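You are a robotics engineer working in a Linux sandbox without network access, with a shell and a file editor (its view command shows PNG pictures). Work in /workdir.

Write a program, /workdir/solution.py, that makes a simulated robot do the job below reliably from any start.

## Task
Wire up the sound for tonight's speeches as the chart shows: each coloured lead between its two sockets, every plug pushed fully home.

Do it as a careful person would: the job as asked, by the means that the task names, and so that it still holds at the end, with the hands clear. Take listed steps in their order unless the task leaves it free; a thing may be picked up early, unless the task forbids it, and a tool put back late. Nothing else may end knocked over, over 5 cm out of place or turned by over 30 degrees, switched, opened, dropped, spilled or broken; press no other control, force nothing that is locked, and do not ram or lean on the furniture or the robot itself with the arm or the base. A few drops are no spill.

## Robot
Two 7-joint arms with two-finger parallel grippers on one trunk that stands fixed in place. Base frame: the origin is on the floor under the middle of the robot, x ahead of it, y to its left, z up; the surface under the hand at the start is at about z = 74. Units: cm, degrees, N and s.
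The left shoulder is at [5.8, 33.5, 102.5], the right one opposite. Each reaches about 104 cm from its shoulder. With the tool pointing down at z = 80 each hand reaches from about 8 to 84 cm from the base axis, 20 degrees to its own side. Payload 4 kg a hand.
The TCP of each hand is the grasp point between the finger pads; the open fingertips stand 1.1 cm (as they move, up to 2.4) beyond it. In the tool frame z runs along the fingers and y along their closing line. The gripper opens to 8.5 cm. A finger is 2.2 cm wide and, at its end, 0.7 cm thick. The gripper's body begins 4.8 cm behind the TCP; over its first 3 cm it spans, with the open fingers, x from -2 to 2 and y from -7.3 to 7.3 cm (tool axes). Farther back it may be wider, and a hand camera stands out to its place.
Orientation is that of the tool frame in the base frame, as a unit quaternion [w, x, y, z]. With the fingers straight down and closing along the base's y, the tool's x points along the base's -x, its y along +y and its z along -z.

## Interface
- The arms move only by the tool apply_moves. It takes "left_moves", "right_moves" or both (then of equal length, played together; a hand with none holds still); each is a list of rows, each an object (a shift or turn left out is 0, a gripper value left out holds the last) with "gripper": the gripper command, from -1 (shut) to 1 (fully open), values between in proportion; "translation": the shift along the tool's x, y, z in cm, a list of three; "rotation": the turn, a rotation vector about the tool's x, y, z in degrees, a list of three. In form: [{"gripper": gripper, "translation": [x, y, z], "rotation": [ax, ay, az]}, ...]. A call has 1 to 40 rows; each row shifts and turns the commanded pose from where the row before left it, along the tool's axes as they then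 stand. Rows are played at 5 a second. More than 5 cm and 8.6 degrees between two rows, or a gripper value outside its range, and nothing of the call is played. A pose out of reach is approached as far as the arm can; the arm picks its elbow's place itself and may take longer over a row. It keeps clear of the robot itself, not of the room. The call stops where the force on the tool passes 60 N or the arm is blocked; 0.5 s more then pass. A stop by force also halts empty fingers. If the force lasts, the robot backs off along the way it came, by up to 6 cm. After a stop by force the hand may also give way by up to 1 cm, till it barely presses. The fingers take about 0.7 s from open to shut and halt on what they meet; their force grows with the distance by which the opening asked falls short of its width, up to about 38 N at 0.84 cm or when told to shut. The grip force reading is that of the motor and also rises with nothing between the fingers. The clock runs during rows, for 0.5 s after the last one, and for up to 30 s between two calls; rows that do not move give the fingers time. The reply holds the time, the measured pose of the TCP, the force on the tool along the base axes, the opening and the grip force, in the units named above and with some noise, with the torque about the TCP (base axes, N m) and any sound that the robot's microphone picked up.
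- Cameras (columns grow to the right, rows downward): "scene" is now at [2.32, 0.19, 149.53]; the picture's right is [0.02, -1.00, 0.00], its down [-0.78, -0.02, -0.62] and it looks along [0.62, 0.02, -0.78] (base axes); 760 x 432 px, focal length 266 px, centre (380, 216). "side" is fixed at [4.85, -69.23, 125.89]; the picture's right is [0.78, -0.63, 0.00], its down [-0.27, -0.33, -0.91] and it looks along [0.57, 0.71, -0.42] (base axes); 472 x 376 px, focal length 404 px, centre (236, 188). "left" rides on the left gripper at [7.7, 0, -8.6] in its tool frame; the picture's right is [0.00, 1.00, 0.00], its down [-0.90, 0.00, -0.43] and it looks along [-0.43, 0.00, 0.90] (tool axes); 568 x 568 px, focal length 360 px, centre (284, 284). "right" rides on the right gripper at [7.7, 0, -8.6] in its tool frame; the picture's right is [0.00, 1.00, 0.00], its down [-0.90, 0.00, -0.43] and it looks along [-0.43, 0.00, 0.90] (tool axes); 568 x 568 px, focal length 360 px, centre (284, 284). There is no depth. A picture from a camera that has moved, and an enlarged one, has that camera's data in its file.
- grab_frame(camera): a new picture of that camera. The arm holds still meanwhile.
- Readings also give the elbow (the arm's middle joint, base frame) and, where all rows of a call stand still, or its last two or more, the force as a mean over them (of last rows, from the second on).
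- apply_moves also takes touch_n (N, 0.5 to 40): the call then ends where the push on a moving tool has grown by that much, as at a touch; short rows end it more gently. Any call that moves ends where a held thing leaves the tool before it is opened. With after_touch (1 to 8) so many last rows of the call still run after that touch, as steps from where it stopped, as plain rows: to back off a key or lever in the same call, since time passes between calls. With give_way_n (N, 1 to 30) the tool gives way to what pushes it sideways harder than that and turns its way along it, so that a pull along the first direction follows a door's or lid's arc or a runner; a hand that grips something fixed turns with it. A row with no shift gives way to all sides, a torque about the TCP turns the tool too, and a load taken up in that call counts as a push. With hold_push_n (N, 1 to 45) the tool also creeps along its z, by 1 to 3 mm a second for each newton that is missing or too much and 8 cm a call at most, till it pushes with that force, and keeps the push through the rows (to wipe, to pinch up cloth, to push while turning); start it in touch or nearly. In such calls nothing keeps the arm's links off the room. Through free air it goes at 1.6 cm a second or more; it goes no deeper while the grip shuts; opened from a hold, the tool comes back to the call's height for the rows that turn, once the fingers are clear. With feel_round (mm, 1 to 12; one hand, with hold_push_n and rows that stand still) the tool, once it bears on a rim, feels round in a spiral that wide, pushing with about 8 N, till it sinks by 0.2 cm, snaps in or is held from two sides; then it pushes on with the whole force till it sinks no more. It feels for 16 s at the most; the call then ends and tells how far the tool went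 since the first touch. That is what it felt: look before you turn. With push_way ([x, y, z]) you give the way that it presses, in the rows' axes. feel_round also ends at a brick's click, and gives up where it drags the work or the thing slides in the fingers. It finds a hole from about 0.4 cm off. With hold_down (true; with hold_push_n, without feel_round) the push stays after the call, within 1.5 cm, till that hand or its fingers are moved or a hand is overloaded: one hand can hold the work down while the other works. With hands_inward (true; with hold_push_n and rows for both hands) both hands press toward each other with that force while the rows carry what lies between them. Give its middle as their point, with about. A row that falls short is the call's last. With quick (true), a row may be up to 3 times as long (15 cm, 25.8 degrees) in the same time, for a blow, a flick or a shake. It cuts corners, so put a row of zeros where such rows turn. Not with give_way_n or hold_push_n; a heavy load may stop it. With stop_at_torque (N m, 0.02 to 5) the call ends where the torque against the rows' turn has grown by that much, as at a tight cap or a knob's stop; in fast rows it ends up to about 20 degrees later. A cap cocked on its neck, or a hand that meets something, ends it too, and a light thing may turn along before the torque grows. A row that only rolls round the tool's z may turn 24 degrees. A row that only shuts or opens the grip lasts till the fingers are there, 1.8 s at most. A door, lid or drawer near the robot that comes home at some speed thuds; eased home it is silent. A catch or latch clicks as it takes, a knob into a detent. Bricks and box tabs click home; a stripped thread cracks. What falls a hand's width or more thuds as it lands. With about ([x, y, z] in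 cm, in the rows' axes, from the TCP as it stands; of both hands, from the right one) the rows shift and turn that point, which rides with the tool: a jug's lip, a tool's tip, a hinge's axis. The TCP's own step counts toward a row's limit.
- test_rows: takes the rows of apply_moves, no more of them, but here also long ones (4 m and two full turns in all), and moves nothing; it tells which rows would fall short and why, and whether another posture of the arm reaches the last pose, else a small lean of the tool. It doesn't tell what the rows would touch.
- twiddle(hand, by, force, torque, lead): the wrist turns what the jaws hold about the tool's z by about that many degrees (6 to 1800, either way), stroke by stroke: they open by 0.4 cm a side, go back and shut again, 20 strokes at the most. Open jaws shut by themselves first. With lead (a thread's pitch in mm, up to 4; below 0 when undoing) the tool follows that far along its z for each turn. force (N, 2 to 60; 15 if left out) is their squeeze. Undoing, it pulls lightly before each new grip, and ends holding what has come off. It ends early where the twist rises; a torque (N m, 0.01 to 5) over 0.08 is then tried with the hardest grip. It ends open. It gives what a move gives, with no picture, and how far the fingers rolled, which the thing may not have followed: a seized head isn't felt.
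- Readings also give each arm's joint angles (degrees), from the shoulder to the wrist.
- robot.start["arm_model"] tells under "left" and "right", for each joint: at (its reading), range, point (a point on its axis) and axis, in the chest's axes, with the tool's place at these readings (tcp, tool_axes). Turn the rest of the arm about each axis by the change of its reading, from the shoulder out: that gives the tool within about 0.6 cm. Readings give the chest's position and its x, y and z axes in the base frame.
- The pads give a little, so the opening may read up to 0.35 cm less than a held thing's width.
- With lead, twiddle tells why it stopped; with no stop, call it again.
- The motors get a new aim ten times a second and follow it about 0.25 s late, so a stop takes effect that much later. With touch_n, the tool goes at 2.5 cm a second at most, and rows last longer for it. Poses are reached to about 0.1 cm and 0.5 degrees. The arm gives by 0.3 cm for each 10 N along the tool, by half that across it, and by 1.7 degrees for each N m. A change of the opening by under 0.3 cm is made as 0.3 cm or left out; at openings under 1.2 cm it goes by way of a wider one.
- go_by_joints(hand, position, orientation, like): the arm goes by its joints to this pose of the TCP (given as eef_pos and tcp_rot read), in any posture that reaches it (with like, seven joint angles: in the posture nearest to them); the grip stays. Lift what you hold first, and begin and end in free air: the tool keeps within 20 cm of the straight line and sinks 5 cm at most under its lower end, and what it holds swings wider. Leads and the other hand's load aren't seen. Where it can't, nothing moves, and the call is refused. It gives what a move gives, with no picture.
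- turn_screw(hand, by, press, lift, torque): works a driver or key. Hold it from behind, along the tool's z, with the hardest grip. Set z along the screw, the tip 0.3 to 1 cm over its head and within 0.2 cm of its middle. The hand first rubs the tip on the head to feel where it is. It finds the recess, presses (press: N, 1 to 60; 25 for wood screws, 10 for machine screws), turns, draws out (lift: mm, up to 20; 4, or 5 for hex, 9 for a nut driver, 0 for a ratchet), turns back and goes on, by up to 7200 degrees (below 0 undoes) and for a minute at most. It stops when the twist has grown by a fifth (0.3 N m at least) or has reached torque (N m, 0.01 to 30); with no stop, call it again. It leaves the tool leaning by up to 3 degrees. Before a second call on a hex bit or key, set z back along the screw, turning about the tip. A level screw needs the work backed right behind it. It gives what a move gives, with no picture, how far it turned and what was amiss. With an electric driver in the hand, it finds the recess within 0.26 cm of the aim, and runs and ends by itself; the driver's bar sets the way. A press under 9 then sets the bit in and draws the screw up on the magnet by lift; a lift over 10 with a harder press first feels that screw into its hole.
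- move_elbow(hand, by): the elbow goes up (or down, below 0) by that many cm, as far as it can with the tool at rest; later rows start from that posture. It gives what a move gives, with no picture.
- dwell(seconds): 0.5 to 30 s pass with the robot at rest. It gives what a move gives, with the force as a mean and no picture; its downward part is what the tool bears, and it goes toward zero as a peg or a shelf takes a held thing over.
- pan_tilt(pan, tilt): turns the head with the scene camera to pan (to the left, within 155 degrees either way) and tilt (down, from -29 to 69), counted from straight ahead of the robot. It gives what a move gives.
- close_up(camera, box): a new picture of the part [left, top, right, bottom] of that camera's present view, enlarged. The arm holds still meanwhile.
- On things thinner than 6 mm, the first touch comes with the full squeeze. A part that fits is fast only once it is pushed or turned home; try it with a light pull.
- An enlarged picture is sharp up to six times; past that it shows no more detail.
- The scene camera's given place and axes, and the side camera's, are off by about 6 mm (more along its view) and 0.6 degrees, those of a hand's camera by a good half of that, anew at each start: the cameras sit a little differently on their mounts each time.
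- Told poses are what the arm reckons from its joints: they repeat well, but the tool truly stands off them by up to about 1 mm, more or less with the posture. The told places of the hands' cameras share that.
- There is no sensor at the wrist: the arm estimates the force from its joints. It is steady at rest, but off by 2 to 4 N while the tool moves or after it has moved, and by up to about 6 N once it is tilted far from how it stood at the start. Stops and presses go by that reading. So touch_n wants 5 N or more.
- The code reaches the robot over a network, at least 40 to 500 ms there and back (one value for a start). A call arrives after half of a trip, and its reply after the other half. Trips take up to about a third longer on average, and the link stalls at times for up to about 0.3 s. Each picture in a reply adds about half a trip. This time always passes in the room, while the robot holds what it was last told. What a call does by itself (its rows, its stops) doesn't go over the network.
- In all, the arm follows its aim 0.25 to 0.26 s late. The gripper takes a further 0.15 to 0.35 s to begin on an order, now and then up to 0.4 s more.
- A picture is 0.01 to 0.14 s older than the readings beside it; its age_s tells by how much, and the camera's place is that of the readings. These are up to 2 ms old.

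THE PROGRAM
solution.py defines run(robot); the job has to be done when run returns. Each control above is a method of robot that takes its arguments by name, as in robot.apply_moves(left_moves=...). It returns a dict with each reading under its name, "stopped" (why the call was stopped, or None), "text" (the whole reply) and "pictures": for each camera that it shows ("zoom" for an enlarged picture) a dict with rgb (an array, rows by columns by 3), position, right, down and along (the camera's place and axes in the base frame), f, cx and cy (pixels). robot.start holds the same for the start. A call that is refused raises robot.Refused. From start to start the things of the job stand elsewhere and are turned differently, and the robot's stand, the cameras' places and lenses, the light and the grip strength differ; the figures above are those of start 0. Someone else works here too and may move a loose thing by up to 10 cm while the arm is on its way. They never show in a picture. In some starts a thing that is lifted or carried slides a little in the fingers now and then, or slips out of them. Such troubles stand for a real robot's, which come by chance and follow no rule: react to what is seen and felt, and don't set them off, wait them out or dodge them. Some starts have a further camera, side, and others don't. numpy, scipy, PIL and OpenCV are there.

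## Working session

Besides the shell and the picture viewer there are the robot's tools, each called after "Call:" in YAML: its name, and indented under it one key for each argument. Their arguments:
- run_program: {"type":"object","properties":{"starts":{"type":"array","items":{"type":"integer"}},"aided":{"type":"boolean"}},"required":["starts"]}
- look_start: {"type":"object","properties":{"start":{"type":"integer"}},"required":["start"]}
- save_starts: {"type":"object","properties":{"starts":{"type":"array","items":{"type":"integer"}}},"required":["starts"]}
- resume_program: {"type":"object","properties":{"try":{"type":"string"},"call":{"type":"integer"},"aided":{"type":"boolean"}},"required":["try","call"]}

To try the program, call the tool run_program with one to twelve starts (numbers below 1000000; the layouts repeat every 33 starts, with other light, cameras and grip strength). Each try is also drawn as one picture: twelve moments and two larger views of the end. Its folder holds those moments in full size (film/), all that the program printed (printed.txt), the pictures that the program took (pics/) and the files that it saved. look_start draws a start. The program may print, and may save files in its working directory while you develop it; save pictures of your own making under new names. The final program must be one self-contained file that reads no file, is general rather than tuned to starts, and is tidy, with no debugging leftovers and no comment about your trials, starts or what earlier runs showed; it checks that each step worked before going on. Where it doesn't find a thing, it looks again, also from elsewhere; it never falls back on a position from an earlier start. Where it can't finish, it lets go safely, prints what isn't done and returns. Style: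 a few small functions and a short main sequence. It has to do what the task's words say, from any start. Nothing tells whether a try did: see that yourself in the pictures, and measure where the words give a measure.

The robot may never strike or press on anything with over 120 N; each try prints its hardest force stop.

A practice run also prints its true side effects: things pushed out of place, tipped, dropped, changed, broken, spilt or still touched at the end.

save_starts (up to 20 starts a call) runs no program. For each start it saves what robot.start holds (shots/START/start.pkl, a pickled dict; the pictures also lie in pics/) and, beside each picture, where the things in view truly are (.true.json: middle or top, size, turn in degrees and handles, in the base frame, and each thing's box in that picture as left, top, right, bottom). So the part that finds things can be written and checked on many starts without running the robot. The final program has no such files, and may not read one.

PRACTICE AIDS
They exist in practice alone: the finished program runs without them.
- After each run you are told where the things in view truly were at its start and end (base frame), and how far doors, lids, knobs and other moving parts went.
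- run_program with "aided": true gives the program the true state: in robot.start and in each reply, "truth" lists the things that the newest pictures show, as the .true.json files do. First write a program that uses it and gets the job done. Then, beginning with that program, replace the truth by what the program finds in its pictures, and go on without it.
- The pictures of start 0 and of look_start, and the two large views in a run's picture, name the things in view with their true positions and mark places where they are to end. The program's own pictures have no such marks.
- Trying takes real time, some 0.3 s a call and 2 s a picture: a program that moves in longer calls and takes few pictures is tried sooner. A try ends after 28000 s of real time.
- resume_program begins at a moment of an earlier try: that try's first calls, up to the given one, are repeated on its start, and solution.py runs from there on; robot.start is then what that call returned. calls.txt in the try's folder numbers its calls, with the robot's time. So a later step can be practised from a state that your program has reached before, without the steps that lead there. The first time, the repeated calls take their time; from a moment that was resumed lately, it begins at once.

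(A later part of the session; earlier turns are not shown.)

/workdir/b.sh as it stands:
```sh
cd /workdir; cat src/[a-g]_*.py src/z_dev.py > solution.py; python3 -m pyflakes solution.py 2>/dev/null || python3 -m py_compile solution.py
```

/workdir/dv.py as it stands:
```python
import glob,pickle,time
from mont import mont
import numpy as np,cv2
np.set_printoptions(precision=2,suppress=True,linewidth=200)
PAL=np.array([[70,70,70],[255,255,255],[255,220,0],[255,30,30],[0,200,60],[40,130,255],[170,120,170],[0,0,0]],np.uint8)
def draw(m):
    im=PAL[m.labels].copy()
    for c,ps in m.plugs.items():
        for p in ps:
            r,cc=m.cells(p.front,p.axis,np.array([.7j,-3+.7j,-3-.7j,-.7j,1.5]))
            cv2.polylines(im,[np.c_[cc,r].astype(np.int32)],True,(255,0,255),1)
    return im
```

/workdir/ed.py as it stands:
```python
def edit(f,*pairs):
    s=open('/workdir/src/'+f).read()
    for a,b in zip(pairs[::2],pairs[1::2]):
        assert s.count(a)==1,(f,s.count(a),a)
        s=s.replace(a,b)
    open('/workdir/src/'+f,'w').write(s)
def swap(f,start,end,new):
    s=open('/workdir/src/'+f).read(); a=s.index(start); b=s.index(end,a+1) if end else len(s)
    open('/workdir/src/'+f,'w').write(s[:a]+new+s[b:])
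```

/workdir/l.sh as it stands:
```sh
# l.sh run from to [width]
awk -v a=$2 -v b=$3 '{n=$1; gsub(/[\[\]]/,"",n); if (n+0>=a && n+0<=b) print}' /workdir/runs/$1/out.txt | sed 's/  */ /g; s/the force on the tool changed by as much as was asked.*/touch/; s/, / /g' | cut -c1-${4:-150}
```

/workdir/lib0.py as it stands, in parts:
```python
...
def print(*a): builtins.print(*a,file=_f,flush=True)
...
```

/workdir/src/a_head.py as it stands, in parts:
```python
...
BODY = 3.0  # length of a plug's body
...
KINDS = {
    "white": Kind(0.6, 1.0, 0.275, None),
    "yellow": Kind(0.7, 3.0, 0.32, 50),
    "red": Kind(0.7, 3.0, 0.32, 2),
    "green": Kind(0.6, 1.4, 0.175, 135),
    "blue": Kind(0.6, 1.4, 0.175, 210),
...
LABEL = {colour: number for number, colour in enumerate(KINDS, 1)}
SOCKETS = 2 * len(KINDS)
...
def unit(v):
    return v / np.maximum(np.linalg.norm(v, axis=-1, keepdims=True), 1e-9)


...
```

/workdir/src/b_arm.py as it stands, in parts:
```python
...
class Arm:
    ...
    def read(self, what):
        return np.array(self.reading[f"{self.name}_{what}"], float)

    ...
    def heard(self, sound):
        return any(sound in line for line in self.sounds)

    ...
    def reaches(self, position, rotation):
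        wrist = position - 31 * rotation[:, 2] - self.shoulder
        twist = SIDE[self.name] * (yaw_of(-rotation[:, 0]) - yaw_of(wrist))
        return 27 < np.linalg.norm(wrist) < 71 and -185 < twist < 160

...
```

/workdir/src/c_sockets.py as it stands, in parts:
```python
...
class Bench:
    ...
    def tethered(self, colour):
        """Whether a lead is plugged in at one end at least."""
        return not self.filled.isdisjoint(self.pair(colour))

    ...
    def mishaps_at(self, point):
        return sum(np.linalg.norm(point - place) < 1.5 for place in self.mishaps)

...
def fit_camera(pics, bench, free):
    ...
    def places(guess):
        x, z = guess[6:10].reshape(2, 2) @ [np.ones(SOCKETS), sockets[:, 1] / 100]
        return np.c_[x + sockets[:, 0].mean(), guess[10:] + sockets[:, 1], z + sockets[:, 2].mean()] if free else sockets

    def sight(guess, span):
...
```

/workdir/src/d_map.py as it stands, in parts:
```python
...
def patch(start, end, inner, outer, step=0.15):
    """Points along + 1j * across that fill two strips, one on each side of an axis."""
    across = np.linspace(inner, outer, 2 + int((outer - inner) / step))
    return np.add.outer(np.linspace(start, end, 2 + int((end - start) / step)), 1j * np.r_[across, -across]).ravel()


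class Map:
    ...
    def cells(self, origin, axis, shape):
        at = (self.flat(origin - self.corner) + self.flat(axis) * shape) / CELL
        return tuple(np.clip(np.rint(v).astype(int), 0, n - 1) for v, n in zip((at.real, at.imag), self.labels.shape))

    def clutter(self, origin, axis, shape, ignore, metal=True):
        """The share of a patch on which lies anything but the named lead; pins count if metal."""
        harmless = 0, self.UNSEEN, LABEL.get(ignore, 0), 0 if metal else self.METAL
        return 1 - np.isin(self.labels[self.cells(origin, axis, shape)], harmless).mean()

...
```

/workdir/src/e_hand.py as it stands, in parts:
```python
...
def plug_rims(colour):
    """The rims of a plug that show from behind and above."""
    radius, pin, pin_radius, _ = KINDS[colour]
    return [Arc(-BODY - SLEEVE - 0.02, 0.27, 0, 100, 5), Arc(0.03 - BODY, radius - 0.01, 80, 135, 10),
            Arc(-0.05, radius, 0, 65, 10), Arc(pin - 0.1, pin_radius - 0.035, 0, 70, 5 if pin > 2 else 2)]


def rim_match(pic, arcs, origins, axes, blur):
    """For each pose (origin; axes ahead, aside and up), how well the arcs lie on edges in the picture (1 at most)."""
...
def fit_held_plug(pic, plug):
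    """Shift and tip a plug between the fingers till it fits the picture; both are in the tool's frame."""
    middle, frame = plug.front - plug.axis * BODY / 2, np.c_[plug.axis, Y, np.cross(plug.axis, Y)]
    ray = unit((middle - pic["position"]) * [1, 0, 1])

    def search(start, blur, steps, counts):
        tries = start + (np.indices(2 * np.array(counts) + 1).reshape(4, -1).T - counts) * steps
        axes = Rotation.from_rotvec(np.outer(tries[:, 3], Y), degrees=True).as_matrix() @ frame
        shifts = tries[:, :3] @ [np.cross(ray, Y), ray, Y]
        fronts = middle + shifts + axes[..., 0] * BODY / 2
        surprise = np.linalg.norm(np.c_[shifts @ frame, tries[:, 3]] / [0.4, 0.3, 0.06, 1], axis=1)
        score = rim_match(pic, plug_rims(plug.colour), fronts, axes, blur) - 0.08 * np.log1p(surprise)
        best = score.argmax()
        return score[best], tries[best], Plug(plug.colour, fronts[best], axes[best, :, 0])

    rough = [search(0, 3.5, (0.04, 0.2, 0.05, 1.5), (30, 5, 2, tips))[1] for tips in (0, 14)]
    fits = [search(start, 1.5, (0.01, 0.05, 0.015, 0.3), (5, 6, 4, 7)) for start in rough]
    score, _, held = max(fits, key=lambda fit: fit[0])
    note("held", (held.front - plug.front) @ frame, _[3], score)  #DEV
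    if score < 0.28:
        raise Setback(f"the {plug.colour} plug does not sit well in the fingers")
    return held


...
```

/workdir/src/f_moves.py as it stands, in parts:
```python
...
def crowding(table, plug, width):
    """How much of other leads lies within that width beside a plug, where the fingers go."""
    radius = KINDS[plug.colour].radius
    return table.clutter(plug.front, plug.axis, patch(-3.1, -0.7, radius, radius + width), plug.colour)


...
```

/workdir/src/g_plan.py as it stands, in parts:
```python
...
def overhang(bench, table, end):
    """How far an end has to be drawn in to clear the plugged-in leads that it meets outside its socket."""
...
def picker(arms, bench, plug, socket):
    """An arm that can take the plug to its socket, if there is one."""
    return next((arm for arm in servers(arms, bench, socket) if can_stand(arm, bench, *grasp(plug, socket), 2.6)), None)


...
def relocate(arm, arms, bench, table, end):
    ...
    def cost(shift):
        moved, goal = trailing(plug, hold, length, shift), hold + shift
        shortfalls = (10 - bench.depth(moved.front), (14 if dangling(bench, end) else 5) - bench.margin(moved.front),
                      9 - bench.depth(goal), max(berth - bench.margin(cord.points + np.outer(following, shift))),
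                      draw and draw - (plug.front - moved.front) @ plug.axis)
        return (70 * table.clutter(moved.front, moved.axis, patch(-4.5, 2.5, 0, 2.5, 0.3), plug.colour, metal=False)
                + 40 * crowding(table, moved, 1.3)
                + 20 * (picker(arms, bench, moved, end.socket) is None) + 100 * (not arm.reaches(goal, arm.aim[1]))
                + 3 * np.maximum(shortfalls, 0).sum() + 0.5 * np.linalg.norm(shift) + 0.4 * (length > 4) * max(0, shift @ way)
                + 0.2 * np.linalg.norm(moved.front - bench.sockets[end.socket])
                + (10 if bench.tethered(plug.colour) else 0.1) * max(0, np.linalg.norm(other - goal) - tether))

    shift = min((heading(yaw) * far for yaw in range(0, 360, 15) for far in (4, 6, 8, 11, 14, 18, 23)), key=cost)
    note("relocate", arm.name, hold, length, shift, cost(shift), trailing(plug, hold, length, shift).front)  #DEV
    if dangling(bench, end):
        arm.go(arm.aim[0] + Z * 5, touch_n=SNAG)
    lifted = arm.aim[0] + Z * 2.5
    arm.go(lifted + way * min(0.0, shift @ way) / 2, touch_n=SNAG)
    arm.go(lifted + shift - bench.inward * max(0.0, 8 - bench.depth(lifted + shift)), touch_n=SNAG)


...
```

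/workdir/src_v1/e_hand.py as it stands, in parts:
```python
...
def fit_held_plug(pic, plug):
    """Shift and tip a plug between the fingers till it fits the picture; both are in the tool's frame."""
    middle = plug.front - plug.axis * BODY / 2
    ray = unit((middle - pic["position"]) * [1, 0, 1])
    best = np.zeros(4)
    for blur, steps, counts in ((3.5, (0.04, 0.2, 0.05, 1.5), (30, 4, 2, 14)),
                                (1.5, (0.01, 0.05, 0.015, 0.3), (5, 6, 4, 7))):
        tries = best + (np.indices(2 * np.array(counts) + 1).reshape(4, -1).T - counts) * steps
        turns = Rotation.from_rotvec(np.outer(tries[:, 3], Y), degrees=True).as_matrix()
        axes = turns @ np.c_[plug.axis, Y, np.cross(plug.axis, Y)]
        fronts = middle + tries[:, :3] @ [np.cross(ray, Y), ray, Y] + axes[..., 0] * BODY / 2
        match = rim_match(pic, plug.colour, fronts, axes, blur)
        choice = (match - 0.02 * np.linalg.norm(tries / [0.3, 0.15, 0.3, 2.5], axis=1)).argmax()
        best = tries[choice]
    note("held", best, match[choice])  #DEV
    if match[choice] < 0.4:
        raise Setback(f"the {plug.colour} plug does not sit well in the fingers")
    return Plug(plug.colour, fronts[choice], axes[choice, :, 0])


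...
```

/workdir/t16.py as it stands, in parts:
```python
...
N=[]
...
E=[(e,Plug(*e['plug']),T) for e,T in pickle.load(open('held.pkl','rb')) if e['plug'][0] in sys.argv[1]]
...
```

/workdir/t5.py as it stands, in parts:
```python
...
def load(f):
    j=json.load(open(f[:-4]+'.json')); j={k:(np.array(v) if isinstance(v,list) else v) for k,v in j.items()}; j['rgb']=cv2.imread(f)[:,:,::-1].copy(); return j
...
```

View /workdir/v/a.png

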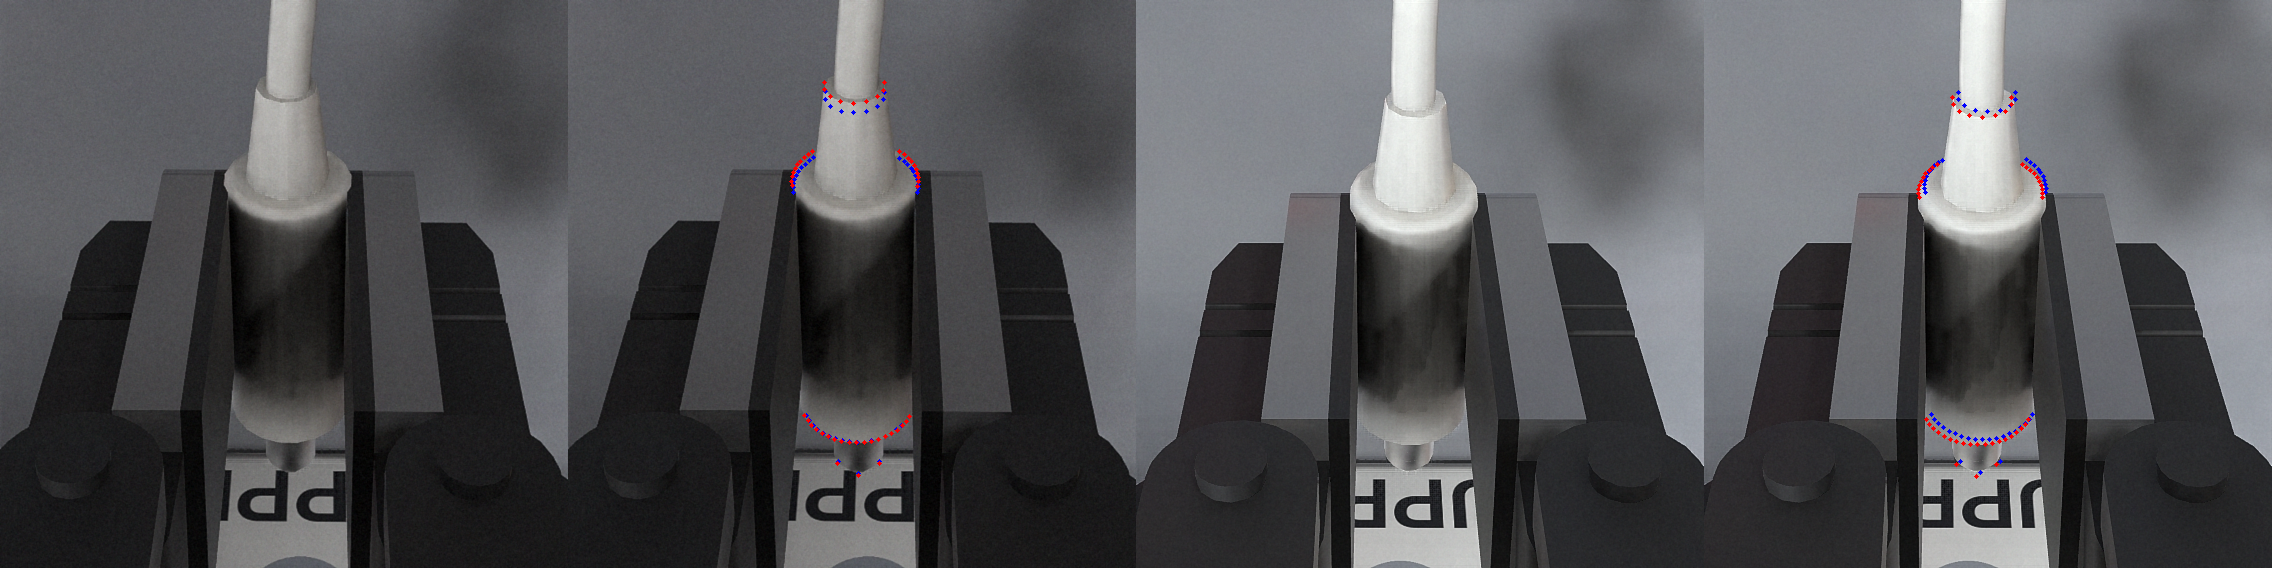

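```bash
cd /workdir && cat > t17.py <<'E'
import sys; sys.argv=['','white yellow red green blue']
exec(open('t16.py').read().split("if __name__")[0])
def table_of(i):
    e,plug,T=E[i]; pic=e['pic']; at,R=e['pose']; pin=KINDS[plug.colour].pin
    q=fit_held_plug(pic,plug)
    middle,frame=plug.front-plug.axis*BODY/2,np.c_[plug.axis,Y,np.cross(plug.axis,Y)]; ray=unit((middle-pic["position"])*[1,0,1]); B=np.array([np.cross(ray,Y),ray,Y])
    start=np.r_[B@(q.front-q.axis*BODY/2-middle),N[-1][2]]; counts=(8,8,0,16)
    tries=start+(np.indices(2*np.array(counts)+1).reshape(4,-1).T-counts)*(0.01,0.05,0.015,0.4)
    axes=Rotation.from_rotvec(np.outer(tries[:,3],Y),degrees=True).as_matrix()@frame; shifts=tries[:,:3]@B; fronts=middle+shifts+axes[...,0]*BODY/2
    match=rim_match(pic,plug_rims(plug.colour),fronts,axes,1.5); ax=axes[...,0]
    d=at+(fronts+ax*(pin-4)/2)@R.T-T['centre']; dp=np.degrees(np.arcsin((ax@R.T)[:,2]))-(T['tilt']-90)
    return match,shifts@frame,(fronts-plug.front)@frame,tries[:,3],np.c_[d[:,0],dp,d[:,2]+np.radians(dp)*(pin+4)/2],LABEL[plug.colour]
if not os.path.exists('tab.pkl'):
    with Pool(2) as P: pickle.dump(P.map(table_of,range(len(E))),open('tab.pkl','wb'))
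TT=pickle.load(open('tab.pkl','rb')); lab=np.array([t[-1] for t in TT]); L=np.log1p; H=np.hypot
def ev(name,pen):
    r=np.array([err[(m-pen(s,f,t)).argmax()] for m,s,f,t,err,_ in TT]); o=name.ljust(26)
    for sel in (lab==1,(lab==2)|(lab==3),lab>3): o+=f" | p {np.sqrt((r[sel,1]**2).mean()):.2f} {abs(r[sel,1]).max():.1f} z {np.sqrt((r[sel,2]**2).mean()):.3f} {abs(r[sel,2]).max():.2f}"
    print(o)
ev('now',lambda s,f,t:.08*L(np.linalg.norm(np.c_[s,t]/[.4,.3,.06,1],axis=1)))
for w in (.08,.15):
  for z in (.06,.03,.015):
    for tp in (1,2):
      ev(f'front {w} {z} {tp}',lambda s,f,t:w*L(np.linalg.norm(np.c_[f,t]/[.4,.3,z,tp],axis=1)))
for a in (.05,.1):
  for b in (.02,.05):
    ev(f'sep mid {a} {b}',lambda s,f,t:a*L(abs(s[:,2])/.04)+b*L(abs(t)))
    ev(f'sep front {a} {b}',lambda s,f,t:a*L(abs(f[:,2])/.04)+b*L(abs(t)))
E
time python3 t17.py
```

```text
now                        | p 0.82 3.1 z 0.070 0.20 | p 0.49 1.3 z 0.070 0.21 | p 0.41 1.6 z 0.070 0.20
front 0.08 0.06 1          | p 0.86 3.1 z 0.072 0.20 | p 0.48 1.2 z 0.070 0.24 | p 0.44 1.8 z 0.073 0.25
front 0.08 0.06 2          | p 0.91 3.1 z 0.069 0.20 | p 0.53 1.3 z 0.070 0.24 | p 0.52 1.8 z 0.071 0.21
front 0.08 0.03 1          | p 0.84 3.1 z 0.059 0.19 | p 0.53 1.3 z 0.065 0.21 | p 0.53 1.9 z 0.068 0.21
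front 0.08 0.03 2          | p 0.92 3.1 z 0.056 0.19 | p 0.58 1.5 z 0.063 0.21 | p 0.64 2.7 z 0.066 0.21
front 0.08 0.015 1         | p 0.89 3.1 z 0.043 0.15 | p 0.55 1.3 z 0.060 0.21 | p 0.67 3.5 z 0.060 0.20
front 0.08 0.015 2         | p 1.08 3.3 z 0.043 0.15 | p 0.59 1.5 z 0.062 0.21 | p 0.73 3.5 z 0.059 0.19
front 0.15 0.06 1          | p 0.73 3.1 z 0.053 0.15 | p 0.48 1.2 z 0.064 0.21 | p 0.54 3.5 z 0.060 0.20
front 0.15 0.06 2          | p 0.84 3.1 z 0.047 0.15 | p 0.52 1.3 z 0.061 0.21 | p 0.57 2.3 z 0.061 0.20
front 0.15 0.03 1          | p 0.76 3.1 z 0.040 0.10 | p 0.52 1.2 z 0.059 0.21 | p 0.62 3.5 z 0.058 0.19
front 0.15 0.03 2          | p 0.89 3.1 z 0.037 0.08 | p 0.57 1.4 z 0.061 0.17 | p 0.69 3.5 z 0.059 0.19
front 0.15 0.015 1         | p 0.93 3.2 z 0.045 0.19 | p 0.54 1.4 z 0.058 0.17 | p 0.67 3.5 z 0.059 0.19
front 0.15 0.015 2         | p 1.02 3.2 z 0.039 0.10 | p 0.61 1.6 z 0.060 0.17 | p 0.69 3.5 z 0.058 0.19
sep mid 0.05 0.02          | p 1.01 3.4 z 0.067 0.19 | p 0.55 1.3 z 0.071 0.24 | p 0.65 3.9 z 0.069 0.25
sep front 0.05 0.02        | p 1.11 5.0 z 0.071 0.19 | p 0.56 1.5 z 0.069 0.24 | p 0.57 1.8 z 0.079 0.28
sep mid 0.05 0.05          | p 0.96 3.4 z 0.071 0.21 | p 0.51 1.3 z 0.070 0.24 | p 0.55 3.9 z 0.074 0.28
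sep front 0.05 0.05        | p 0.91 2.8 z 0.069 0.21 | p 0.46 1.3 z 0.076 0.25 | p 0.57 3.9 z 0.079 0.30
sep mid 0.1 0.02           | p 1.72 9.2 z 0.076 0.37 | p 0.61 1.7 z 0.067 0.20 | p 0.66 3.9 z 0.056 0.19
sep front 0.1 0.02         | p 1.71 9.2 z 0.051 0.20 | p 0.61 1.6 z 0.062 0.21 | p 0.77 3.9 z 0.059 0.19
sep mid 0.1 0.05           | p 1.04 3.4 z 0.049 0.16 | p 0.56 1.7 z 0.064 0.20 | p 0.63 3.9 z 0.057 0.19
sep front 0.1 0.05         | p 1.17 5.0 z 0.053 0.18 | p 0.58 1.6 z 0.063 0.24 | p 0.72 3.9 z 0.061 0.20
real	4m13.808s
user	6m33.041s
sys	1m29.706s
```

```bash
cd /workdir && python3 - <<'E'
exec(open('t17.py').read().split("for w in (.08")[0])
for w in (.25,.3,.36):
  for z in (.04,.03,.02):
    for k in (1.5,2.5):
      ev(f'sat {w} {z} {k}',lambda s,f,t:(lambda u:w*u/(u+k))(np.linalg.norm(np.c_[f,t]/[.4,.3,z,1],axis=1)))
E
```

```text
now                        | p 0.82 3.1 z 0.070 0.20 | p 0.49 1.3 z 0.070 0.21 | p 0.41 1.6 z 0.070 0.20
sat 0.25 0.04 1.5          | p 0.79 3.1 z 0.060 0.19 | p 0.48 1.2 z 0.064 0.24 | p 0.47 2.2 z 0.069 0.30
sat 0.25 0.04 2.5          | p 0.78 3.1 z 0.058 0.19 | p 0.51 1.3 z 0.064 0.21 | p 0.44 1.8 z 0.070 0.21
sat 0.25 0.03 1.5          | p 0.84 3.1 z 0.059 0.19 | p 0.50 1.2 z 0.062 0.24 | p 0.48 2.2 z 0.070 0.30
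sat 0.25 0.03 2.5          | p 0.82 3.1 z 0.056 0.19 | p 0.53 1.3 z 0.063 0.21 | p 0.49 1.8 z 0.067 0.21
sat 0.25 0.02 1.5          | p 0.87 3.1 z 0.061 0.19 | p 0.52 1.3 z 0.063 0.30 | p 0.50 1.8 z 0.077 0.30
sat 0.25 0.02 2.5          | p 0.88 3.1 z 0.049 0.19 | p 0.52 1.3 z 0.061 0.24 | p 0.58 2.7 z 0.068 0.30
sat 0.3 0.04 1.5           | p 0.75 3.1 z 0.051 0.15 | p 0.48 1.2 z 0.061 0.21 | p 0.49 2.2 z 0.067 0.21
sat 0.3 0.04 2.5           | p 0.76 3.1 z 0.052 0.15 | p 0.50 1.3 z 0.062 0.21 | p 0.45 2.2 z 0.064 0.20
sat 0.3 0.03 1.5           | p 0.81 3.1 z 0.053 0.19 | p 0.51 1.3 z 0.059 0.21 | p 0.52 2.2 z 0.069 0.30
sat 0.3 0.03 2.5           | p 0.81 3.1 z 0.049 0.15 | p 0.52 1.3 z 0.060 0.21 | p 0.61 3.5 z 0.060 0.20
sat 0.3 0.02 1.5           | p 0.85 3.1 z 0.050 0.19 | p 0.51 1.3 z 0.060 0.24 | p 0.62 3.5 z 0.065 0.24
sat 0.3 0.02 2.5           | p 0.82 3.1 z 0.044 0.15 | p 0.53 1.2 z 0.059 0.21 | p 0.66 3.5 z 0.058 0.20
sat 0.36 0.04 1.5          | p 0.74 3.1 z 0.051 0.15 | p 0.50 1.3 z 0.059 0.21 | p 0.58 3.5 z 0.059 0.20
sat 0.36 0.04 2.5          | p 0.74 3.1 z 0.049 0.15 | p 0.50 1.2 z 0.061 0.21 | p 0.58 3.5 z 0.060 0.20
sat 0.36 0.03 1.5          | p 0.80 3.1 z 0.051 0.15 | p 0.51 1.3 z 0.058 0.21 | p 0.61 3.5 z 0.059 0.20
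sat 0.36 0.03 2.5          | p 0.77 3.1 z 0.045 0.15 | p 0.51 1.2 z 0.059 0.21 | p 0.62 3.5 z 0.058 0.20
sat 0.36 0.02 1.5          | p 0.81 3.1 z 0.046 0.19 | p 0.52 1.3 z 0.059 0.21 | p 0.64 3.5 z 0.059 0.20
sat 0.36 0.02 2.5          | p 0.83 3.1 z 0.044 0.15 | p 0.53 1.3 z 0.059 0.21 | p 0.65 3.5 z 0.059 0.19
```

```bash
cd /workdir && cat > p.py <<'E'
from ed import *
edit('e_hand.py','''        shifts = tries[:, :3] @ [np.cross(ray, Y), ray, Y]
        fronts = middle + shifts + axes[..., 0] * BODY / 2
        surprise = np.linalg.norm(np.c_[shifts @ frame, tries[:, 3]] / [0.4, 0.3, 0.06, 1], axis=1)
        score = rim_match(pic, plug_rims(plug.colour), fronts, axes, blur) - 0.08 * np.log1p(surprise)
''','''        fronts = middle + tries[:, :3] @ [np.cross(ray, Y), ray, Y] + axes[..., 0] * BODY / 2
        surprise = np.linalg.norm(np.c_[(fronts - plug.front) @ frame, tries[:, 3]] / [0.4, 0.3, 0.04, 1], axis=1)
        score = rim_match(pic, plug_rims(plug.colour), fronts, axes, blur) - 0.3 * surprise / (surprise + 2.5)
''','score < 0.28','score < 0.25')
E
python3 p.py; sh b.sh; cat > f.sh <<'E'
cd /workdir; cat src/[a-g]_*.py | grep -v '#DEV$' > ${1:-solution.py}; python3 -m pyflakes ${1:-solution.py} 2>/dev/null || python3 -m py_compile ${1:-solution.py}; grep -nE "\b(note|keep|truth|shot)\(" ${1:-solution.py}
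E
sh f.sh final.py; awk 'length>120{print FILENAME": "FNR": "$0}' final.py; wc -l final.py; python3 -m pyflakes --version; python3 t16.py "white green"
```

```text
final.py: 175:         count = 1 + int(max(np.linalg.norm(position - start) / step, np.degrees(np.linalg.norm(turn)) / min(8, 3 * step)))
final.py: 403:         return np.c_[x + sockets[:, 0].mean(), guess[10:] + sockets[:, 1], z + sockets[:, 2].mean()] if free else sockets
final.py: 961:     hemmed_in = table.tall[table.cells(front, axis, patch(-3, -0.8, radius + 0.3, radius + 0.9))].astype(bool).mean() > 0.12
final.py: 963:             or picker(arms, bench, end.plug, end.socket) is None or overhang(bench, table, end) > KINDS[colour].pin + 3.5)
final.py: 1002:                 + 3 * np.maximum(shortfalls, 0).sum() + 0.5 * np.linalg.norm(shift) + 0.4 * (length > 4) * max(0, shift @ way)
1173 final.py
125
[ 0.04 -0.   -0.03  0.12 -0.02 -0.03 -0.   -0.03  0.02 -0.02  0.73]
[0.1  0.07 0.06 0.69 0.05 0.13 0.06 0.04 1.2  0.06 0.1 ]
[0.4  0.21 0.23 3.08 0.22 0.99 0.16 0.18 6.8  0.3  0.91]
020_start63:197 [ 0.19  0.05 -0.13  1.28 -0.07 -0.03 -0.   -0.06 -0.82 -0.09  0.48]
019_start43:252 [ 0.29  0.08 -0.15  2.96 -0.02 -0.27  0.   -0.06 -0.04 -0.06  0.49]
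020_start58:85 [ 0.06  0.15  0.04 -2.83 -0.08  0.13  0.09  0.03 -2.83 -0.09  0.5 ]
019_start44:95 [-0.1  -0.09 -0.13  0.12 -0.13 -0.09  0.01 -0.05  0.42 -0.03  0.52]
019_start35:69 [ 0.02  0.05 -0.01 -0.39 -0.03  0.02  0.06 -0.01 -0.39 -0.03  0.53]
022_start85:242 [-0.03 -0.05  0.07 -0.79  0.03 -0.01 -0.04  0.08 -2.89 -0.04  0.54]
019_start38:137 [ 0.29 -0.09 -0.08  3.08  0.06  0.05 -0.07 -0.1   4.88  0.11  0.65]
019_start43:252 [ 0.29  0.08 -0.15  2.96 -0.02 -0.27  0.   -0.06 -0.04 -0.06  0.49]
020_start58:85 [ 0.06  0.15  0.04 -2.83 -0.08  0.13  0.09  0.03 -2.83 -0.09  0.5 ]
018_start32:529 [ 0.11  0.   -0.12  2.2  -0.01 -0.03 -0.06 -0.11  2.5   0.01  0.74]
python3.13: No module named pyflakes
```

```bash
cd /workdir && for d in runs/01[4-9]_* runs/02*; do awk -v d=$d '/SURVEY \[0, 1, 2, 3, 4, 5, 6, 7, 8, 9\]/{f=1} f&&/\] gap/&&$3>0.14{print d,$0}' $d/out.txt | cut -c1-150; done; for d in runs/01[4-9]_* runs/02*; do c=$(grep -c "heard.*snap" $d/out.txt); [ $c != 10 ] && echo $d $c; done; grep -oh "heard.*" runs/01[4-9]_*/out.txt runs/02*/out.txt | cut -c1-40 | sort | uniq -c
```

```text
runs/014_start0 [805] gap 1 0.08 0.0 0.79 [([62.9, 40.5, 77.2], 91.0, 90), ([63.0, 30.0, 77.2], 90.0, 90)]
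runs/014_start0 [808] gap 2 0.08 0.02 0.77 [([64.0, 23.0, 77.2], 90.0, 90), ([64.0, 12.5, 77.2], 91.0, 90)]
runs/014_start0 [811] gap 3 0.08 -0.02 0.76 [([64.0, 23.0, 77.2], 90.0, 90), ([64.0, 12.5, 77.2], 91.0, 90)]
runs/014_start0 [814] gap 4 -0.02 -0.02 0.78 [([63.2, 6.5, 77.2], -86.0, 89), ([63.2, -29.8, 77.2], -89.0, 90)]
runs/014_start0 [817] gap 5 0.02 -0.04 0.77 [([64.0, 0.5, 77.2], 90.0, 90), ([64.0, -18.0, 77.2], 90.0, 90)]
runs/014_start0 [823] gap 6 0.2 -0.06 0.73 [([63.2, -5.5, 77.2], -69.0, 90), ([63.2, -36.2, 77.2], 94.0, 90)]
runs/014_start0 [848] gap 6 0.22 -0.06 0.75 [([63.2, -5.5, 77.2], -83.0, 90), ([63.2, -36.2, 77.2], 94.0, 90)]
runs/014_start0 [873] gap 6 0.19 -0.04 0.75 [([63.2, -5.5, 77.2], -76.0, 90), ([63.2, -36.2, 77.2], 94.0, 90)]
runs/014_start0 [898] gap 6 0.22 -0.04 0.71 [([63.2, -5.5, 77.2], -59.0, 90), ([63.2, -36.2, 77.2], 94.0, 90)]
runs/014_start0 [910] gap 1 0.07 0.0 0.76 [([62.9, 40.5, 77.2], 91.0, 90), ([63.0, 30.0, 77.2], 90.0, 90)]
runs/014_start0 [913] gap 2 0.05 0.02 0.78 [([64.0, 23.0, 77.2], 90.0, 90), ([64.0, 12.5, 77.2], 91.0, 90)]
runs/014_start0 [916] gap 3 0.09 0.0 0.77 [([64.0, 23.0, 77.2], 90.0, 90), ([64.0, 12.5, 77.2], 91.0, 90)]
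runs/014_start0 [919] gap 4 -0.03 -0.04 0.75 [([63.2, 6.5, 77.2], -87.0, 89), ([63.2, -29.8, 77.2], -89.0, 90)]
runs/014_start0 [922] gap 5 0.06 -0.02 0.76 [([64.0, 0.5, 77.2], 90.0, 90), ([64.0, -18.0, 77.2], 90.0, 90)]
runs/014_start0 [928] gap 6 0.23 -0.06 0.72 [([63.2, -5.5, 77.2], -59.0, 90), ([63.2, -36.2, 77.2], 94.0, 90)]
runs/014_start0 [955] gap 6 0.27 -0.04 0.74 [([63.2, -5.5, 77.2], -42.0, 90), ([63.2, -36.2, 77.2], 94.0, 90)]
runs/014_start0 [983] gap 6 0.21 -0.02 0.74 [([63.2, -5.5, 77.2], -95.0, 90), ([63.2, -36.2, 77.2], 94.0, 90)]
runs/014_start0 [1011] gap 6 0.18 -0.02 0.74 [([63.2, -5.5, 77.2], 48.0, 90), ([63.2, -36.2, 77.2], 94.0, 90)]
runs/014_start0 [1023] gap 1 0.07 0.0 0.76 [([62.9, 40.5, 77.2], 91.0, 90), ([63.0, 30.0, 77.2], 90.0, 90)]
runs/014_start0 [1026] gap 2 0.06 0.02 0.76 [([64.0, 23.0, 77.2], 90.0, 90), ([64.0, 12.5, 77.2], 91.0, 90)]
runs/014_start0 [1029] gap 3 0.06 -0.02 0.78 [([64.0, 23.0, 77.2], 90.0, 90), ([64.0, 12.5, 77.2], 91.0, 90)]
runs/014_start0 [1032] gap 4 -0.02 -0.02 0.76 [([63.2, 6.5, 77.2], -87.0, 89), ([63.2, -29.8, 77.2], -89.0, 90)]
runs/014_start0 [1035] gap 5 0.09 -0.04 0.76 [([64.0, 0.5, 77.2], 90.0, 90), ([64.0, -18.0, 77.2], 90.0, 90)]
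runs/014_start0 [1041] gap 6 0.21 -0.02 0.73 [([63.2, -5.5, 77.2], 48.0, 90), ([63.2, -36.2, 77.2], 94.0, 90)]
runs/014_start0 [1068] gap 6 0.15 -0.02 0.73 [([63.2, -5.5, 77.2], -77.0, 90), ([63.2, -36.2, 77.2], 94.0, 90)]
runs/014_start0 [1094] gap 6 0.14 -0.04 0.75 [([63.2, -5.5, 77.2], -87.0, 90), ([63.2, -36.2, 77.2], 94.0, 90)]
runs/014_start0 [1097] gap 7 0.19 -0.04 0.7 [([64.0, 0.5, 77.2], 90.0, 90), ([64.0, -18.0, 77.2], 90.0, 90)]
runs/014_start0 [1121] gap 7 0.2 0.0 0.71 [([64.0, 0.5, 77.2], 90.0, 90), ([64.0, -18.0, 77.2], 90.0, 90)]
runs/014_start0 [1145] gap 7 0.2 0.0 0.69 [([64.0, 0.5, 77.2], 90.0, 90), ([64.0, -18.0, 77.2], 89.0, 90)]
runs/014_start0 [1169] gap 7 0.19 -0.02 0.71 [([64.0, 0.5, 77.2], 90.0, 90), ([64.0, -18.0, 77.2], 90.0, 90)]
runs/014_start0 [1181] gap 1 0.04 0.02 0.78 [([62.9, 40.5, 77.2], 91.0, 90), ([63.0, 30.0, 77.2], 90.0, 90)]
runs/014_start0 [1184] gap 2 0.07 0.0 0.77 [([64.0, 23.0, 77.2], 90.0, 90), ([64.0, 12.5, 77.2], 91.0, 90)]
runs/014_start0 [1187] gap 3 0.05 -0.02 0.78 [([64.0, 23.0, 77.2], 90.0, 90), ([64.0, 12.5, 77.2], 91.0, 90)]
runs/014_start0 [1190] gap 4 0.03 0.0 0.75 [([63.2, 6.5, 77.2], -89.0, 90), ([63.2, -29.8, 77.2], -89.0, 90)]
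runs/014_start0 [1193] gap 5 0.04 0.0 0.77 [([64.0, 0.5, 77.2], 90.0, 90), ([64.0, -18.0, 77.2], 90.0, 90)]
runs/014_start0 [1199] gap 6 0.17 -0.04 0.72 [([63.2, -5.5, 77.2], -73.0, 90), ([63.2, -36.2, 77.2], 94.0, 90)]
runs/014_start0 [1224] gap 6 0.21 -0.02 0.74 [([63.2, -5.5, 77.2], -76.0, 90), ([63.2, -36.2, 77.2], 94.0, 90)]
runs/014_start0 [1249] gap 6 0.23 0.0 0.71 [([63.2, -5.5, 77.2], -81.0, 90), ([63.2, -36.2, 77.2], 94.0, 90)]
runs/014_start0 [1275] gap 6 0.23 -0.02 0.72 [([63.2, -5.5, 77.2], -86.0, 90), ([63.2, -36.2, 77.2], 94.0, 90)]
runs/014_start0 [1287] gap 1 0.06 0.0 0.77 [([62.9, 40.5, 77.2], 91.0, 90), ([63.0, 30.0, 77.2], 90.0, 90)]
runs/014_start0 [1290] gap 2 0.12 -0.02 0.77 [([64.0, 23.0, 77.2], 90.0, 90), ([64.0, 12.5, 77.2], 91.0, 90)]
runs/014_start0 [1293] gap 3 0.1 -0.02 0.77 [([64.0, 23.0, 77.2], 90.0, 90), ([64.0, 12.5, 77.2], 91.0, 90)]
runs/014_start0 [1296] gap 4 0.01 0.0 0.75 [([63.2, 6.5, 77.2], -89.0, 90), ([63.2, -29.8, 77.2], -89.0, 90)]
runs/014_start0 [1299] gap 5 0.06 -0.02 0.78 [([64.0, 0.5, 77.2], 90.0, 90), ([64.0, -18.0, 77.2], 90.0, 90)]
runs/014_start0 [1305] gap 6 0.18 -0.02 0.72 [([63.2, -5.5, 77.2], -86.0, 90), ([63.2, -36.2, 77.2], 94.0, 90)]
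runs/014_start0 [1328] gap 6 0.22 0.02 0.62 [([63.2, -5.5, 77.2], -76.0, 91), ([63.2, -36.2, 77.2], 94.0, 90)]
runs/014_start0 [1353] gap 6 0.21 -0.02 0.63 [([63.2, -5.5, 77.2], -75.0, 91), ([63.2, -36.2, 77.2], 94.0, 90)]
runs/014_start0 [1379] gap 6 0.24 -0.02 0.69 [([63.2, -5.5, 77.2], -82.0, 90), ([63.2, -36.2, 77.2], 94.0, 90)]
runs/014_start0 [1391] gap 1 0.03 0.04 0.76 [([62.9, 40.5, 77.2], 91.0, 90), ([63.0, 30.0, 77.2], 90.0, 90)]
runs/014_start0 [1394] gap 2 0.1 0.0 0.77 [([64.0, 23.0, 77.2], 90.0, 90), ([64.0, 12.5, 77.2], 91.0, 90)]
runs/014_start0 [1397] gap 3 0.06 0.0 0.77 [([64.0, 23.0, 77.2], 90.0, 90), ([64.0, 12.5, 77.2], 91.0, 90)]
runs/014_start0 [1400] gap 4 0.03 0.0 0.75 [([63.2, 6.5, 77.2], -89.0, 90), ([63.2, -29.8, 77.2], -89.0, 90)]
runs/014_start0 [1403] gap 5 0.02 0.0 0.78 [([64.0, 0.5, 77.2], 90.0, 90), ([64.0, -18.0, 77.2], 90.0, 90)]
runs/014_start0 [1409] gap 6 0.21 -0.02 0.69 [([63.2, -5.5, 77.2], -82.0, 90), ([63.2, -36.2, 77.2], 94.0, 90)]
runs/014_start0 [1436] gap 6 0.2 -0.04 0.68 [([63.2, -5.5, 77.2], -84.0, 90), ([63.2, -36.2, 77.2], 94.0, 90)]
runs/014_start0 [1461] gap 6 0.14 -0.04 0.72 [([63.2, -5.5, 77.2], -87.0, 90), ([63.2, -36.2, 77.2], 94.0, 90)]
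runs/014_start0 [1464] gap 7 0.17 -0.04 0.72 [([64.0, 0.5, 77.2], 90.0, 90), ([64.0, -18.0, 77.2], 90.0, 90)]
runs/014_start0 [1487] gap 7 0.19 -0.08 0.67 [([64.0, 0.5, 77.2], 90.0, 90), ([64.0, -18.0, 77.2], 91.0, 91)]
runs/014_start0 [1510] gap 7 0.21 -0.08 0.67 [([64.0, 0.5, 77.2], 90.0, 90), ([64.0, -18.0, 77.2], 91.0, 90)]
runs/014_start0 [1534] gap 7 0.21 0.0 0.68 [([64.0, 0.5, 77.2], 90.0, 90), ([64.0, -18.0, 77.2], 90.0, 90)]
runs/014_start0 [1546] gap 1 0.05 0.0 0.78 [([62.9, 40.5, 77.2], 91.0, 90), ([63.0, 30.0, 77.2], 90.0, 90)]
runs/014_start0 [1549] gap 2 0.1 0.0 0.77 [([64.0, 23.0, 77.2], 90.0, 90), ([64.0, 12.5, 77.2], 91.0, 90)]
runs/014_start0 [1552] gap 3 0.07 0.0 0.77 [([64.0, 23.0, 77.2], 90.0, 90), ([64.0, 12.5, 77.2], 91.0, 90)]
runs/014_start0 [1555] gap 4 0.04 0.0 0.75 [([63.2, 6.5, 77.2], -91.0, 90), ([63.2, -29.8, 77.2], -89.0, 90)]
runs/014_start0 [1558] gap 5 0.04 -0.02 0.75 [([64.0, 0.5, 77.2], 90.0, 90), ([64.0, -18.0, 77.2], 90.0, 90)]
runs/014_start0 [1564] gap 6 0.18 -0.06 0.72 [([63.2, -5.5, 77.2], -86.0, 90), ([63.2, -36.2, 77.2], 94.0, 90)]
runs/014_start0 [1589] gap 6 0.18 -0.02 0.68 [([63.2, -5.5, 77.2], -84.0, 90), ([63.2, -36.2, 77.2], 94.0, 90)]
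runs/014_start0 [1614] gap 6 0.23 -0.02 0.7 [([63.2, -5.5, 77.2], -81.0, 90), ([63.2, -36.2, 77.2], 94.0, 90)]
runs/014_start0 [1640] gap 6 0.24 -0.06 0.64 [([63.2, -5.5, 77.2], -73.0, 91), ([63.2, -36.2, 77.2], 94.0, 90)]
runs/014_start0 [1652] gap 1 0.04 0.02 0.77 [([62.9, 40.5, 77.2], 91.0, 90), ([63.0, 30.0, 77.2], 90.0, 90)]
runs/014_start0 [1655] gap 2 0.11 0.0 0.76 [([64.0, 23.0, 77.2], 90.0, 90), ([64.0, 12.5, 77.2], 91.0, 90)]
runs/014_start0 [1658] gap 3 0.08 0.0 0.77 [([64.0, 23.0, 77.2], 90.0, 90), ([64.0, 12.5, 77.2], 91.0, 90)]
runs/014_start0 [1661] gap 4 0.03 0.0 0.75 [([63.2, 6.5, 77.2], -91.0, 90), ([63.2, -29.8, 77.2], -89.0, 90)]
runs/014_start0 [1664] gap 5 0.03 0.0 0.74 [([64.0, 0.5, 77.2], 90.0, 90), ([64.0, -18.0, 77.2], 90.0, 90)]
runs/014_start0 [1670] gap 6 0.24 -0.02 0.63 [([63.2, -5.5, 77.2], -73.0, 91), ([63.2, -36.2, 77.2], 94.0, 90)]
runs/014_start0 [1696] gap 6 0.25 -0.02 0.64 [([63.2, -5.5, 77.2], -72.0, 91), ([63.2, -36.2, 77.2], 94.0, 90)]
runs/014_start0 [1723] gap 6 0.21 0.0 0.63 [([63.2, -5.5, 77.2], -75.0, 91), ([63.2, -36.2, 77.2], 94.0, 90)]
runs/014_start0 [1748] gap 6 0.13 0.0 0.69 [([63.2, -5.5, 77.2], -81.0, 91), ([63.2, -36.2, 77.2], 94.0, 90)]
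runs/014_start0 [1751] gap 7 0.21 0.0 0.72 [([64.0, 0.5, 77.2], 90.0, 90), ([64.0, -18.0, 77.2], 90.0, 90)]
runs/014_start0 [1778] gap 7 0.26 -0.02 0.69 [([64.0, 0.5, 77.2], 90.0, 90), ([64.0, -18.0, 77.2], 90.0, 91)]
runs/014_start0 [1803] gap 7 0.21 0.0 0.7 [([64.0, 0.5, 77.2], 90.0, 90), ([64.0, -18.0, 77.2], 90.0, 91)]
runs/014_start0 [1829] gap 7 0.26 -0.02 0.67 [([64.0, 0.5, 77.2], 90.0, 90), ([64.0, -18.0, 77.2], 90.0, 91)]
runs/014_start0 [1841] gap 1 0.03 0.04 0.78 [([62.9, 40.5, 77.2], 91.0, 90), ([63.0, 30.0, 77.2], 90.0, 90)]
runs/014_start0 [1844] gap 2 0.09 0.02 0.77 [([64.0, 23.0, 77.2], 90.0, 90), ([64.0, 12.5, 77.2], 91.0, 90)]
runs/014_start0 [1847] gap 3 0.09 0.0 0.78 [([64.0, 23.0, 77.2], 90.0, 90), ([64.0, 12.5, 77.2], 91.0, 90)]
runs/014_start0 [1850] gap 4 0.03 0.02 0.75 [([63.2, 6.5, 77.2], -92.0, 90), ([63.2, -29.8, 77.2], -89.0, 90)]
runs/014_start0 [1853] gap 5 0.03 0.0 0.76 [([64.0, 0.5, 77.2], 90.0, 90), ([64.0, -18.0, 77.2], 90.0, 91)]
runs/014_start0 [1859] gap 6 0.17 -0.02 0.66 [([63.2, -5.5, 77.2], -81.0, 91), ([63.2, -36.2, 77.2], 94.0, 90)]
runs/014_start0 [1884] gap 6 0.3 0.02 0.59 [([63.2, -5.5, 77.2], -74.0, 91), ([63.2, -36.2, 77.2], 94.0, 90)]
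runs/014_start0 [1909] gap 6 0.18 -0.02 0.62 [([63.2, -5.5, 77.2], -80.0, 91), ([63.2, -36.2, 77.2], 94.0, 90)]
runs/014_start0 [1934] gap 6 0.19 0.0 0.66 [([63.2, -5.5, 77.2], -83.0, 91), ([63.2, -36.2, 77.2], 94.0, 90)]
runs/014_start6 [491] gap 1 -0.08 -0.02 0.78 [([58.0, 35.5, 77.2], -89.0, 90), ([58.0, 25.0, 77.2], -87.0, 89)]
runs/014_start6 [494] gap 2 0.01 0.02 0.8 [([59.0, 18.0, 77.2], 89.0, 90), ([59.0, 7.5, 77.2], -91.0, 90)]
runs/014_start6 [497] gap 3 0.08 -0.02 0.78 [([59.0, 18.0, 77.2], 89.0, 90), ([59.0, 7.5, 77.2], -91.0, 90)]
runs/014_start6 [500] gap 4 0.13 0.04 0.76 [([58.2, 1.5, 77.2], -89.0, 91), ([58.2, -34.8, 77.2], -93.0, 90)]
runs/014_start6 [506] gap 5 0.09 0.02 0.79 [([58.9, -4.5, 77.2], 89.0, 90), ([59.0, -23.0, 77.2], 91.0, 90)]
runs/014_start6 [509] gap 6 -0.02 0.02 0.74 [([58.1, -10.5, 77.2], -96.0, 89), ([58.2, -41.2, 77.2], 93.0, 91)]
runs/014_start6 [512] gap 7 -0.03 0.02 0.7 [([58.9, -4.5, 77.2], 89.0, 90), ([59.0, -23.0, 77.2], 91.0, 90)]
runs/014_start6 [515] gap 8 0.03 0.08 0.73 [([58.2, 1.5, 77.2], -89.0, 91), ([58.2, -34.8, 77.2], -93.0, 90)]
runs/014_start6 [518] gap 9 -0.01 0.04 0.76 [([58.1, -10.5, 77.2], -96.0, 89), ([58.2, -41.2, 77.2], 93.0, 91)]
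runs/019_start40 [638] gap 0.82 0.96 [([63.2, 23.0, 77.2], 85.0, 90), ([64.0, 12.5, 77.2], -98.0, 90)]
runs/014_start20 8
runs/014_start21 9
runs/015_start0 7
runs/016_start0 0
runs/017_start0 0
runs/017_start20 0
runs/018_start14 9
runs/019_start34 0
runs/020_start39 1
    524 heard: snap
      1 heard: thud, thud, thud
```

```bash
cd /workdir && grep -E "TASK|snap|SETBACK|SURVEY" runs/019_start40/out.txt | sed 's/  */ /g' | awk '/snap/{printf " SNAP@%s",$1; next} /SURVEY/{printf "\n%s",$0; next} /TASK/{printf " T%s",$3; next} {printf " %s",$0}' | cut -c1-120; echo; sh l.sh 019_start40 643 690 200 | sed 's/J\( -\?[0-9]\+\)\+//' | grep -v ring | awk '/gap|sleeve/{print; next} {printf "%s %s %s; ", $5,$11,$15}' | cut -c1-700
```

```text
[138] SURVEY [] T2 SNAP@180
[193] SURVEY [2] T3 SNAP@238
[250] SURVEY [2, 3] T0 SNAP@274
[285] SURVEY [0, 2, 3] T1 [296] SETBACK the left arm was held up
[305] SURVEY [0, 2, 3] T1 [314] SETBACK the left arm was held up [319] SETBACK the left arm was held up
[324] SURVEY [0, 2, 3] T1
[342] SURVEY [0, 2, 3] T1 SNAP@366
[377] SURVEY [0, 1, 2, 3] T7 SNAP@418
[430] SURVEY [0, 1, 2, 3, 7] T5 SNAP@474
[485] SURVEY [0, 1, 2, 3, 5, 7] T9 SNAP@506
[518] SURVEY [0, 1, 2, 3, 5, 7, 9] T6 SNAP@544
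[556] SURVEY [0, 1, 2, 3, 5, 6, 7, 9] T8 SNAP@578
[590] SURVEY [0, 1, 2, 3, 5, 6, 7, 8, 9] T4 SNAP@618
[629] SURVEY [0, 1, 2, 3, 4, 5, 6, 7, 8, 9]

[58.37 [-5.3 0.67; [58.37 [-8.3 0.67; [58.38 [-11.2 0.67; [58.37 [-15.2 0.67; [58.38 [-17.1 0.67; [58.39 [-19.6 0.67; [58.57 [-19.5 0.67; [58.73 [-18.7 0.67; [59.15 [-16.2 0.67; [59.16 [-20.6 0.67; [59.17 [-23.2 0.67; [59.18 [-25.9 0.67; [59.18 [-29.1 0.67; [59.18 [-31.7 0.67; [59.18 [-35.1 0.67; [59.18 [2.4 0.67; [59.06 [0.2 2.0; [59.45 [0.5 3.2; [662] gap 0.0 0.98 [([64.0 23.0 77.2] 86.0 90) ([64.0 12.5 77.2] -97.0 90)]
[59.44 [-1.4 3.2; [665] gap 0.01 0.98 [([64.0 23.0 77.2] 86.0 90) ([64.0 12.5 77.2] -97.0 90)]
[59.39 [-0.4 3.2; [668] gap -0.06 0.96 [([63.2 6.5 77.2] -91.0 89) ([63.2 -29.8 77.2] -91.0 90)]
[59.38 [0.6 3.2; [671] gap -0.01 0.98 [([64.0 0.5 77.2] -88.0 90) ([64.0 -18.0 77.2] 91.0 90)]
touch_n=10 F g; [37.97 [0.7 3.2; 33.9 ] ; [58.99 [0.0 3.2; [677] gap -0.01 0.97 [([63.2 -5.5 77.2] -88.0 90) ([63.2 -36.2 77.2] -93.0 90)]
[58.96 [-0.9 3.2; [680] gap -0.01 0.98 [([64.0 0.5 77.2] -88.0 90) ([64.0 -18.0 77.2] 91.0 90)]
[59.0 [0.4 3.2; [683] gap -0.04 0.96 [([63.2 6.5 77.2] -91.0 89) ([63.2 -29.8 77.2] -91.0 90)]
[59.05 [-1.3 3.2; [686] gap -0.0 0.96 [([63.2 -5.5 77.2] -88.0 90) ([63.2 -36.2 77.2] -93.0 90)]
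touch_n=10 F g; [38.12 [0.3 3.2;   ; 
```

```bash
cd /workdir && cat > p.py <<'E'
from ed import *
edit('b_arm.py','''        count = 1 + int(max(np.linalg.norm(position - start) / step, np.degrees(np.linalg.norm(turn)) / min(8, 3 * step)))
''','''        count = 1 + int(max(np.linalg.norm(position - start) / step,
                            np.degrees(np.linalg.norm(turn)) / min(8, 3 * step)))
''')
edit('c_sockets.py','''        x, z = guess[6:10].reshape(2, 2) @ [np.ones(SOCKETS), sockets[:, 1] / 100]
        return np.c_[x + sockets[:, 0].mean(), guess[10:] + sockets[:, 1], z + sockets[:, 2].mean()] if free else sockets
''','''        if not free:
            return sockets
        x, z = guess[6:10].reshape(2, 2) @ [np.ones(SOCKETS), sockets[:, 1] / 100]
        return np.c_[x + sockets[:, 0].mean(), guess[10:] + sockets[:, 1], z + sockets[:, 2].mean()]
''')
edit('g_plan.py','''    hemmed_in = table.tall[table.cells(front, axis, patch(-3, -0.8, radius + 0.3, radius + 0.9))].astype(bool).mean() > 0.12
    return (not end.seen or covered or hemmed_in or bench.mishaps_at(front) > 0
            or picker(arms, bench, end.plug, end.socket) is None or overhang(bench, table, end) > KINDS[colour].pin + 3.5)
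''','''    hemmed_in = np.mean(table.tall[table.cells(front, axis, patch(-3, -0.8, radius + 0.3, radius + 0.9))] > 0) > 0.12
    return (not end.seen or covered or hemmed_in or bench.mishaps_at(front) > 0
            or picker(arms, bench, end.plug, end.socket) is None
            or overhang(bench, table, end) > KINDS[colour].pin + 3.5)
''')
swap('g_plan.py','''        return (70 * table.clutter''','''    shift = min((heading''','''        return (70 * table.clutter(moved.front, moved.axis, patch(-4.5, 2.5, 0, 2.5, 0.3), plug.colour, metal=False)
                + 40 * crowding(table, moved, 1.3) + 3 * np.maximum(shortfalls, 0).sum()
                + 20 * (picker(arms, bench, moved, end.socket) is None) + 100 * (not arm.reaches(goal, arm.aim[1]))
                + 0.5 * np.linalg.norm(shift) + 0.4 * (length > 4) * max(0, shift @ way)
                + 0.2 * np.linalg.norm(moved.front - bench.sockets[end.socket])
                + (10 if bench.tethered(plug.colour) else 0.1) * max(0, np.linalg.norm(other - goal) - tether))

''')
E
python3 p.py; sh b.sh; python3 -c "
import random; random.seed(5)
print([33*random.randrange(10,30000)+l for l in (8,2,3,5,10,11,12,13,14,15,16,17)])"
```

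```text
[673901, 276542, 802431, 388019, 860188, 746933, 910284, 800395, 705389, 573489, 31696, 909035]
```

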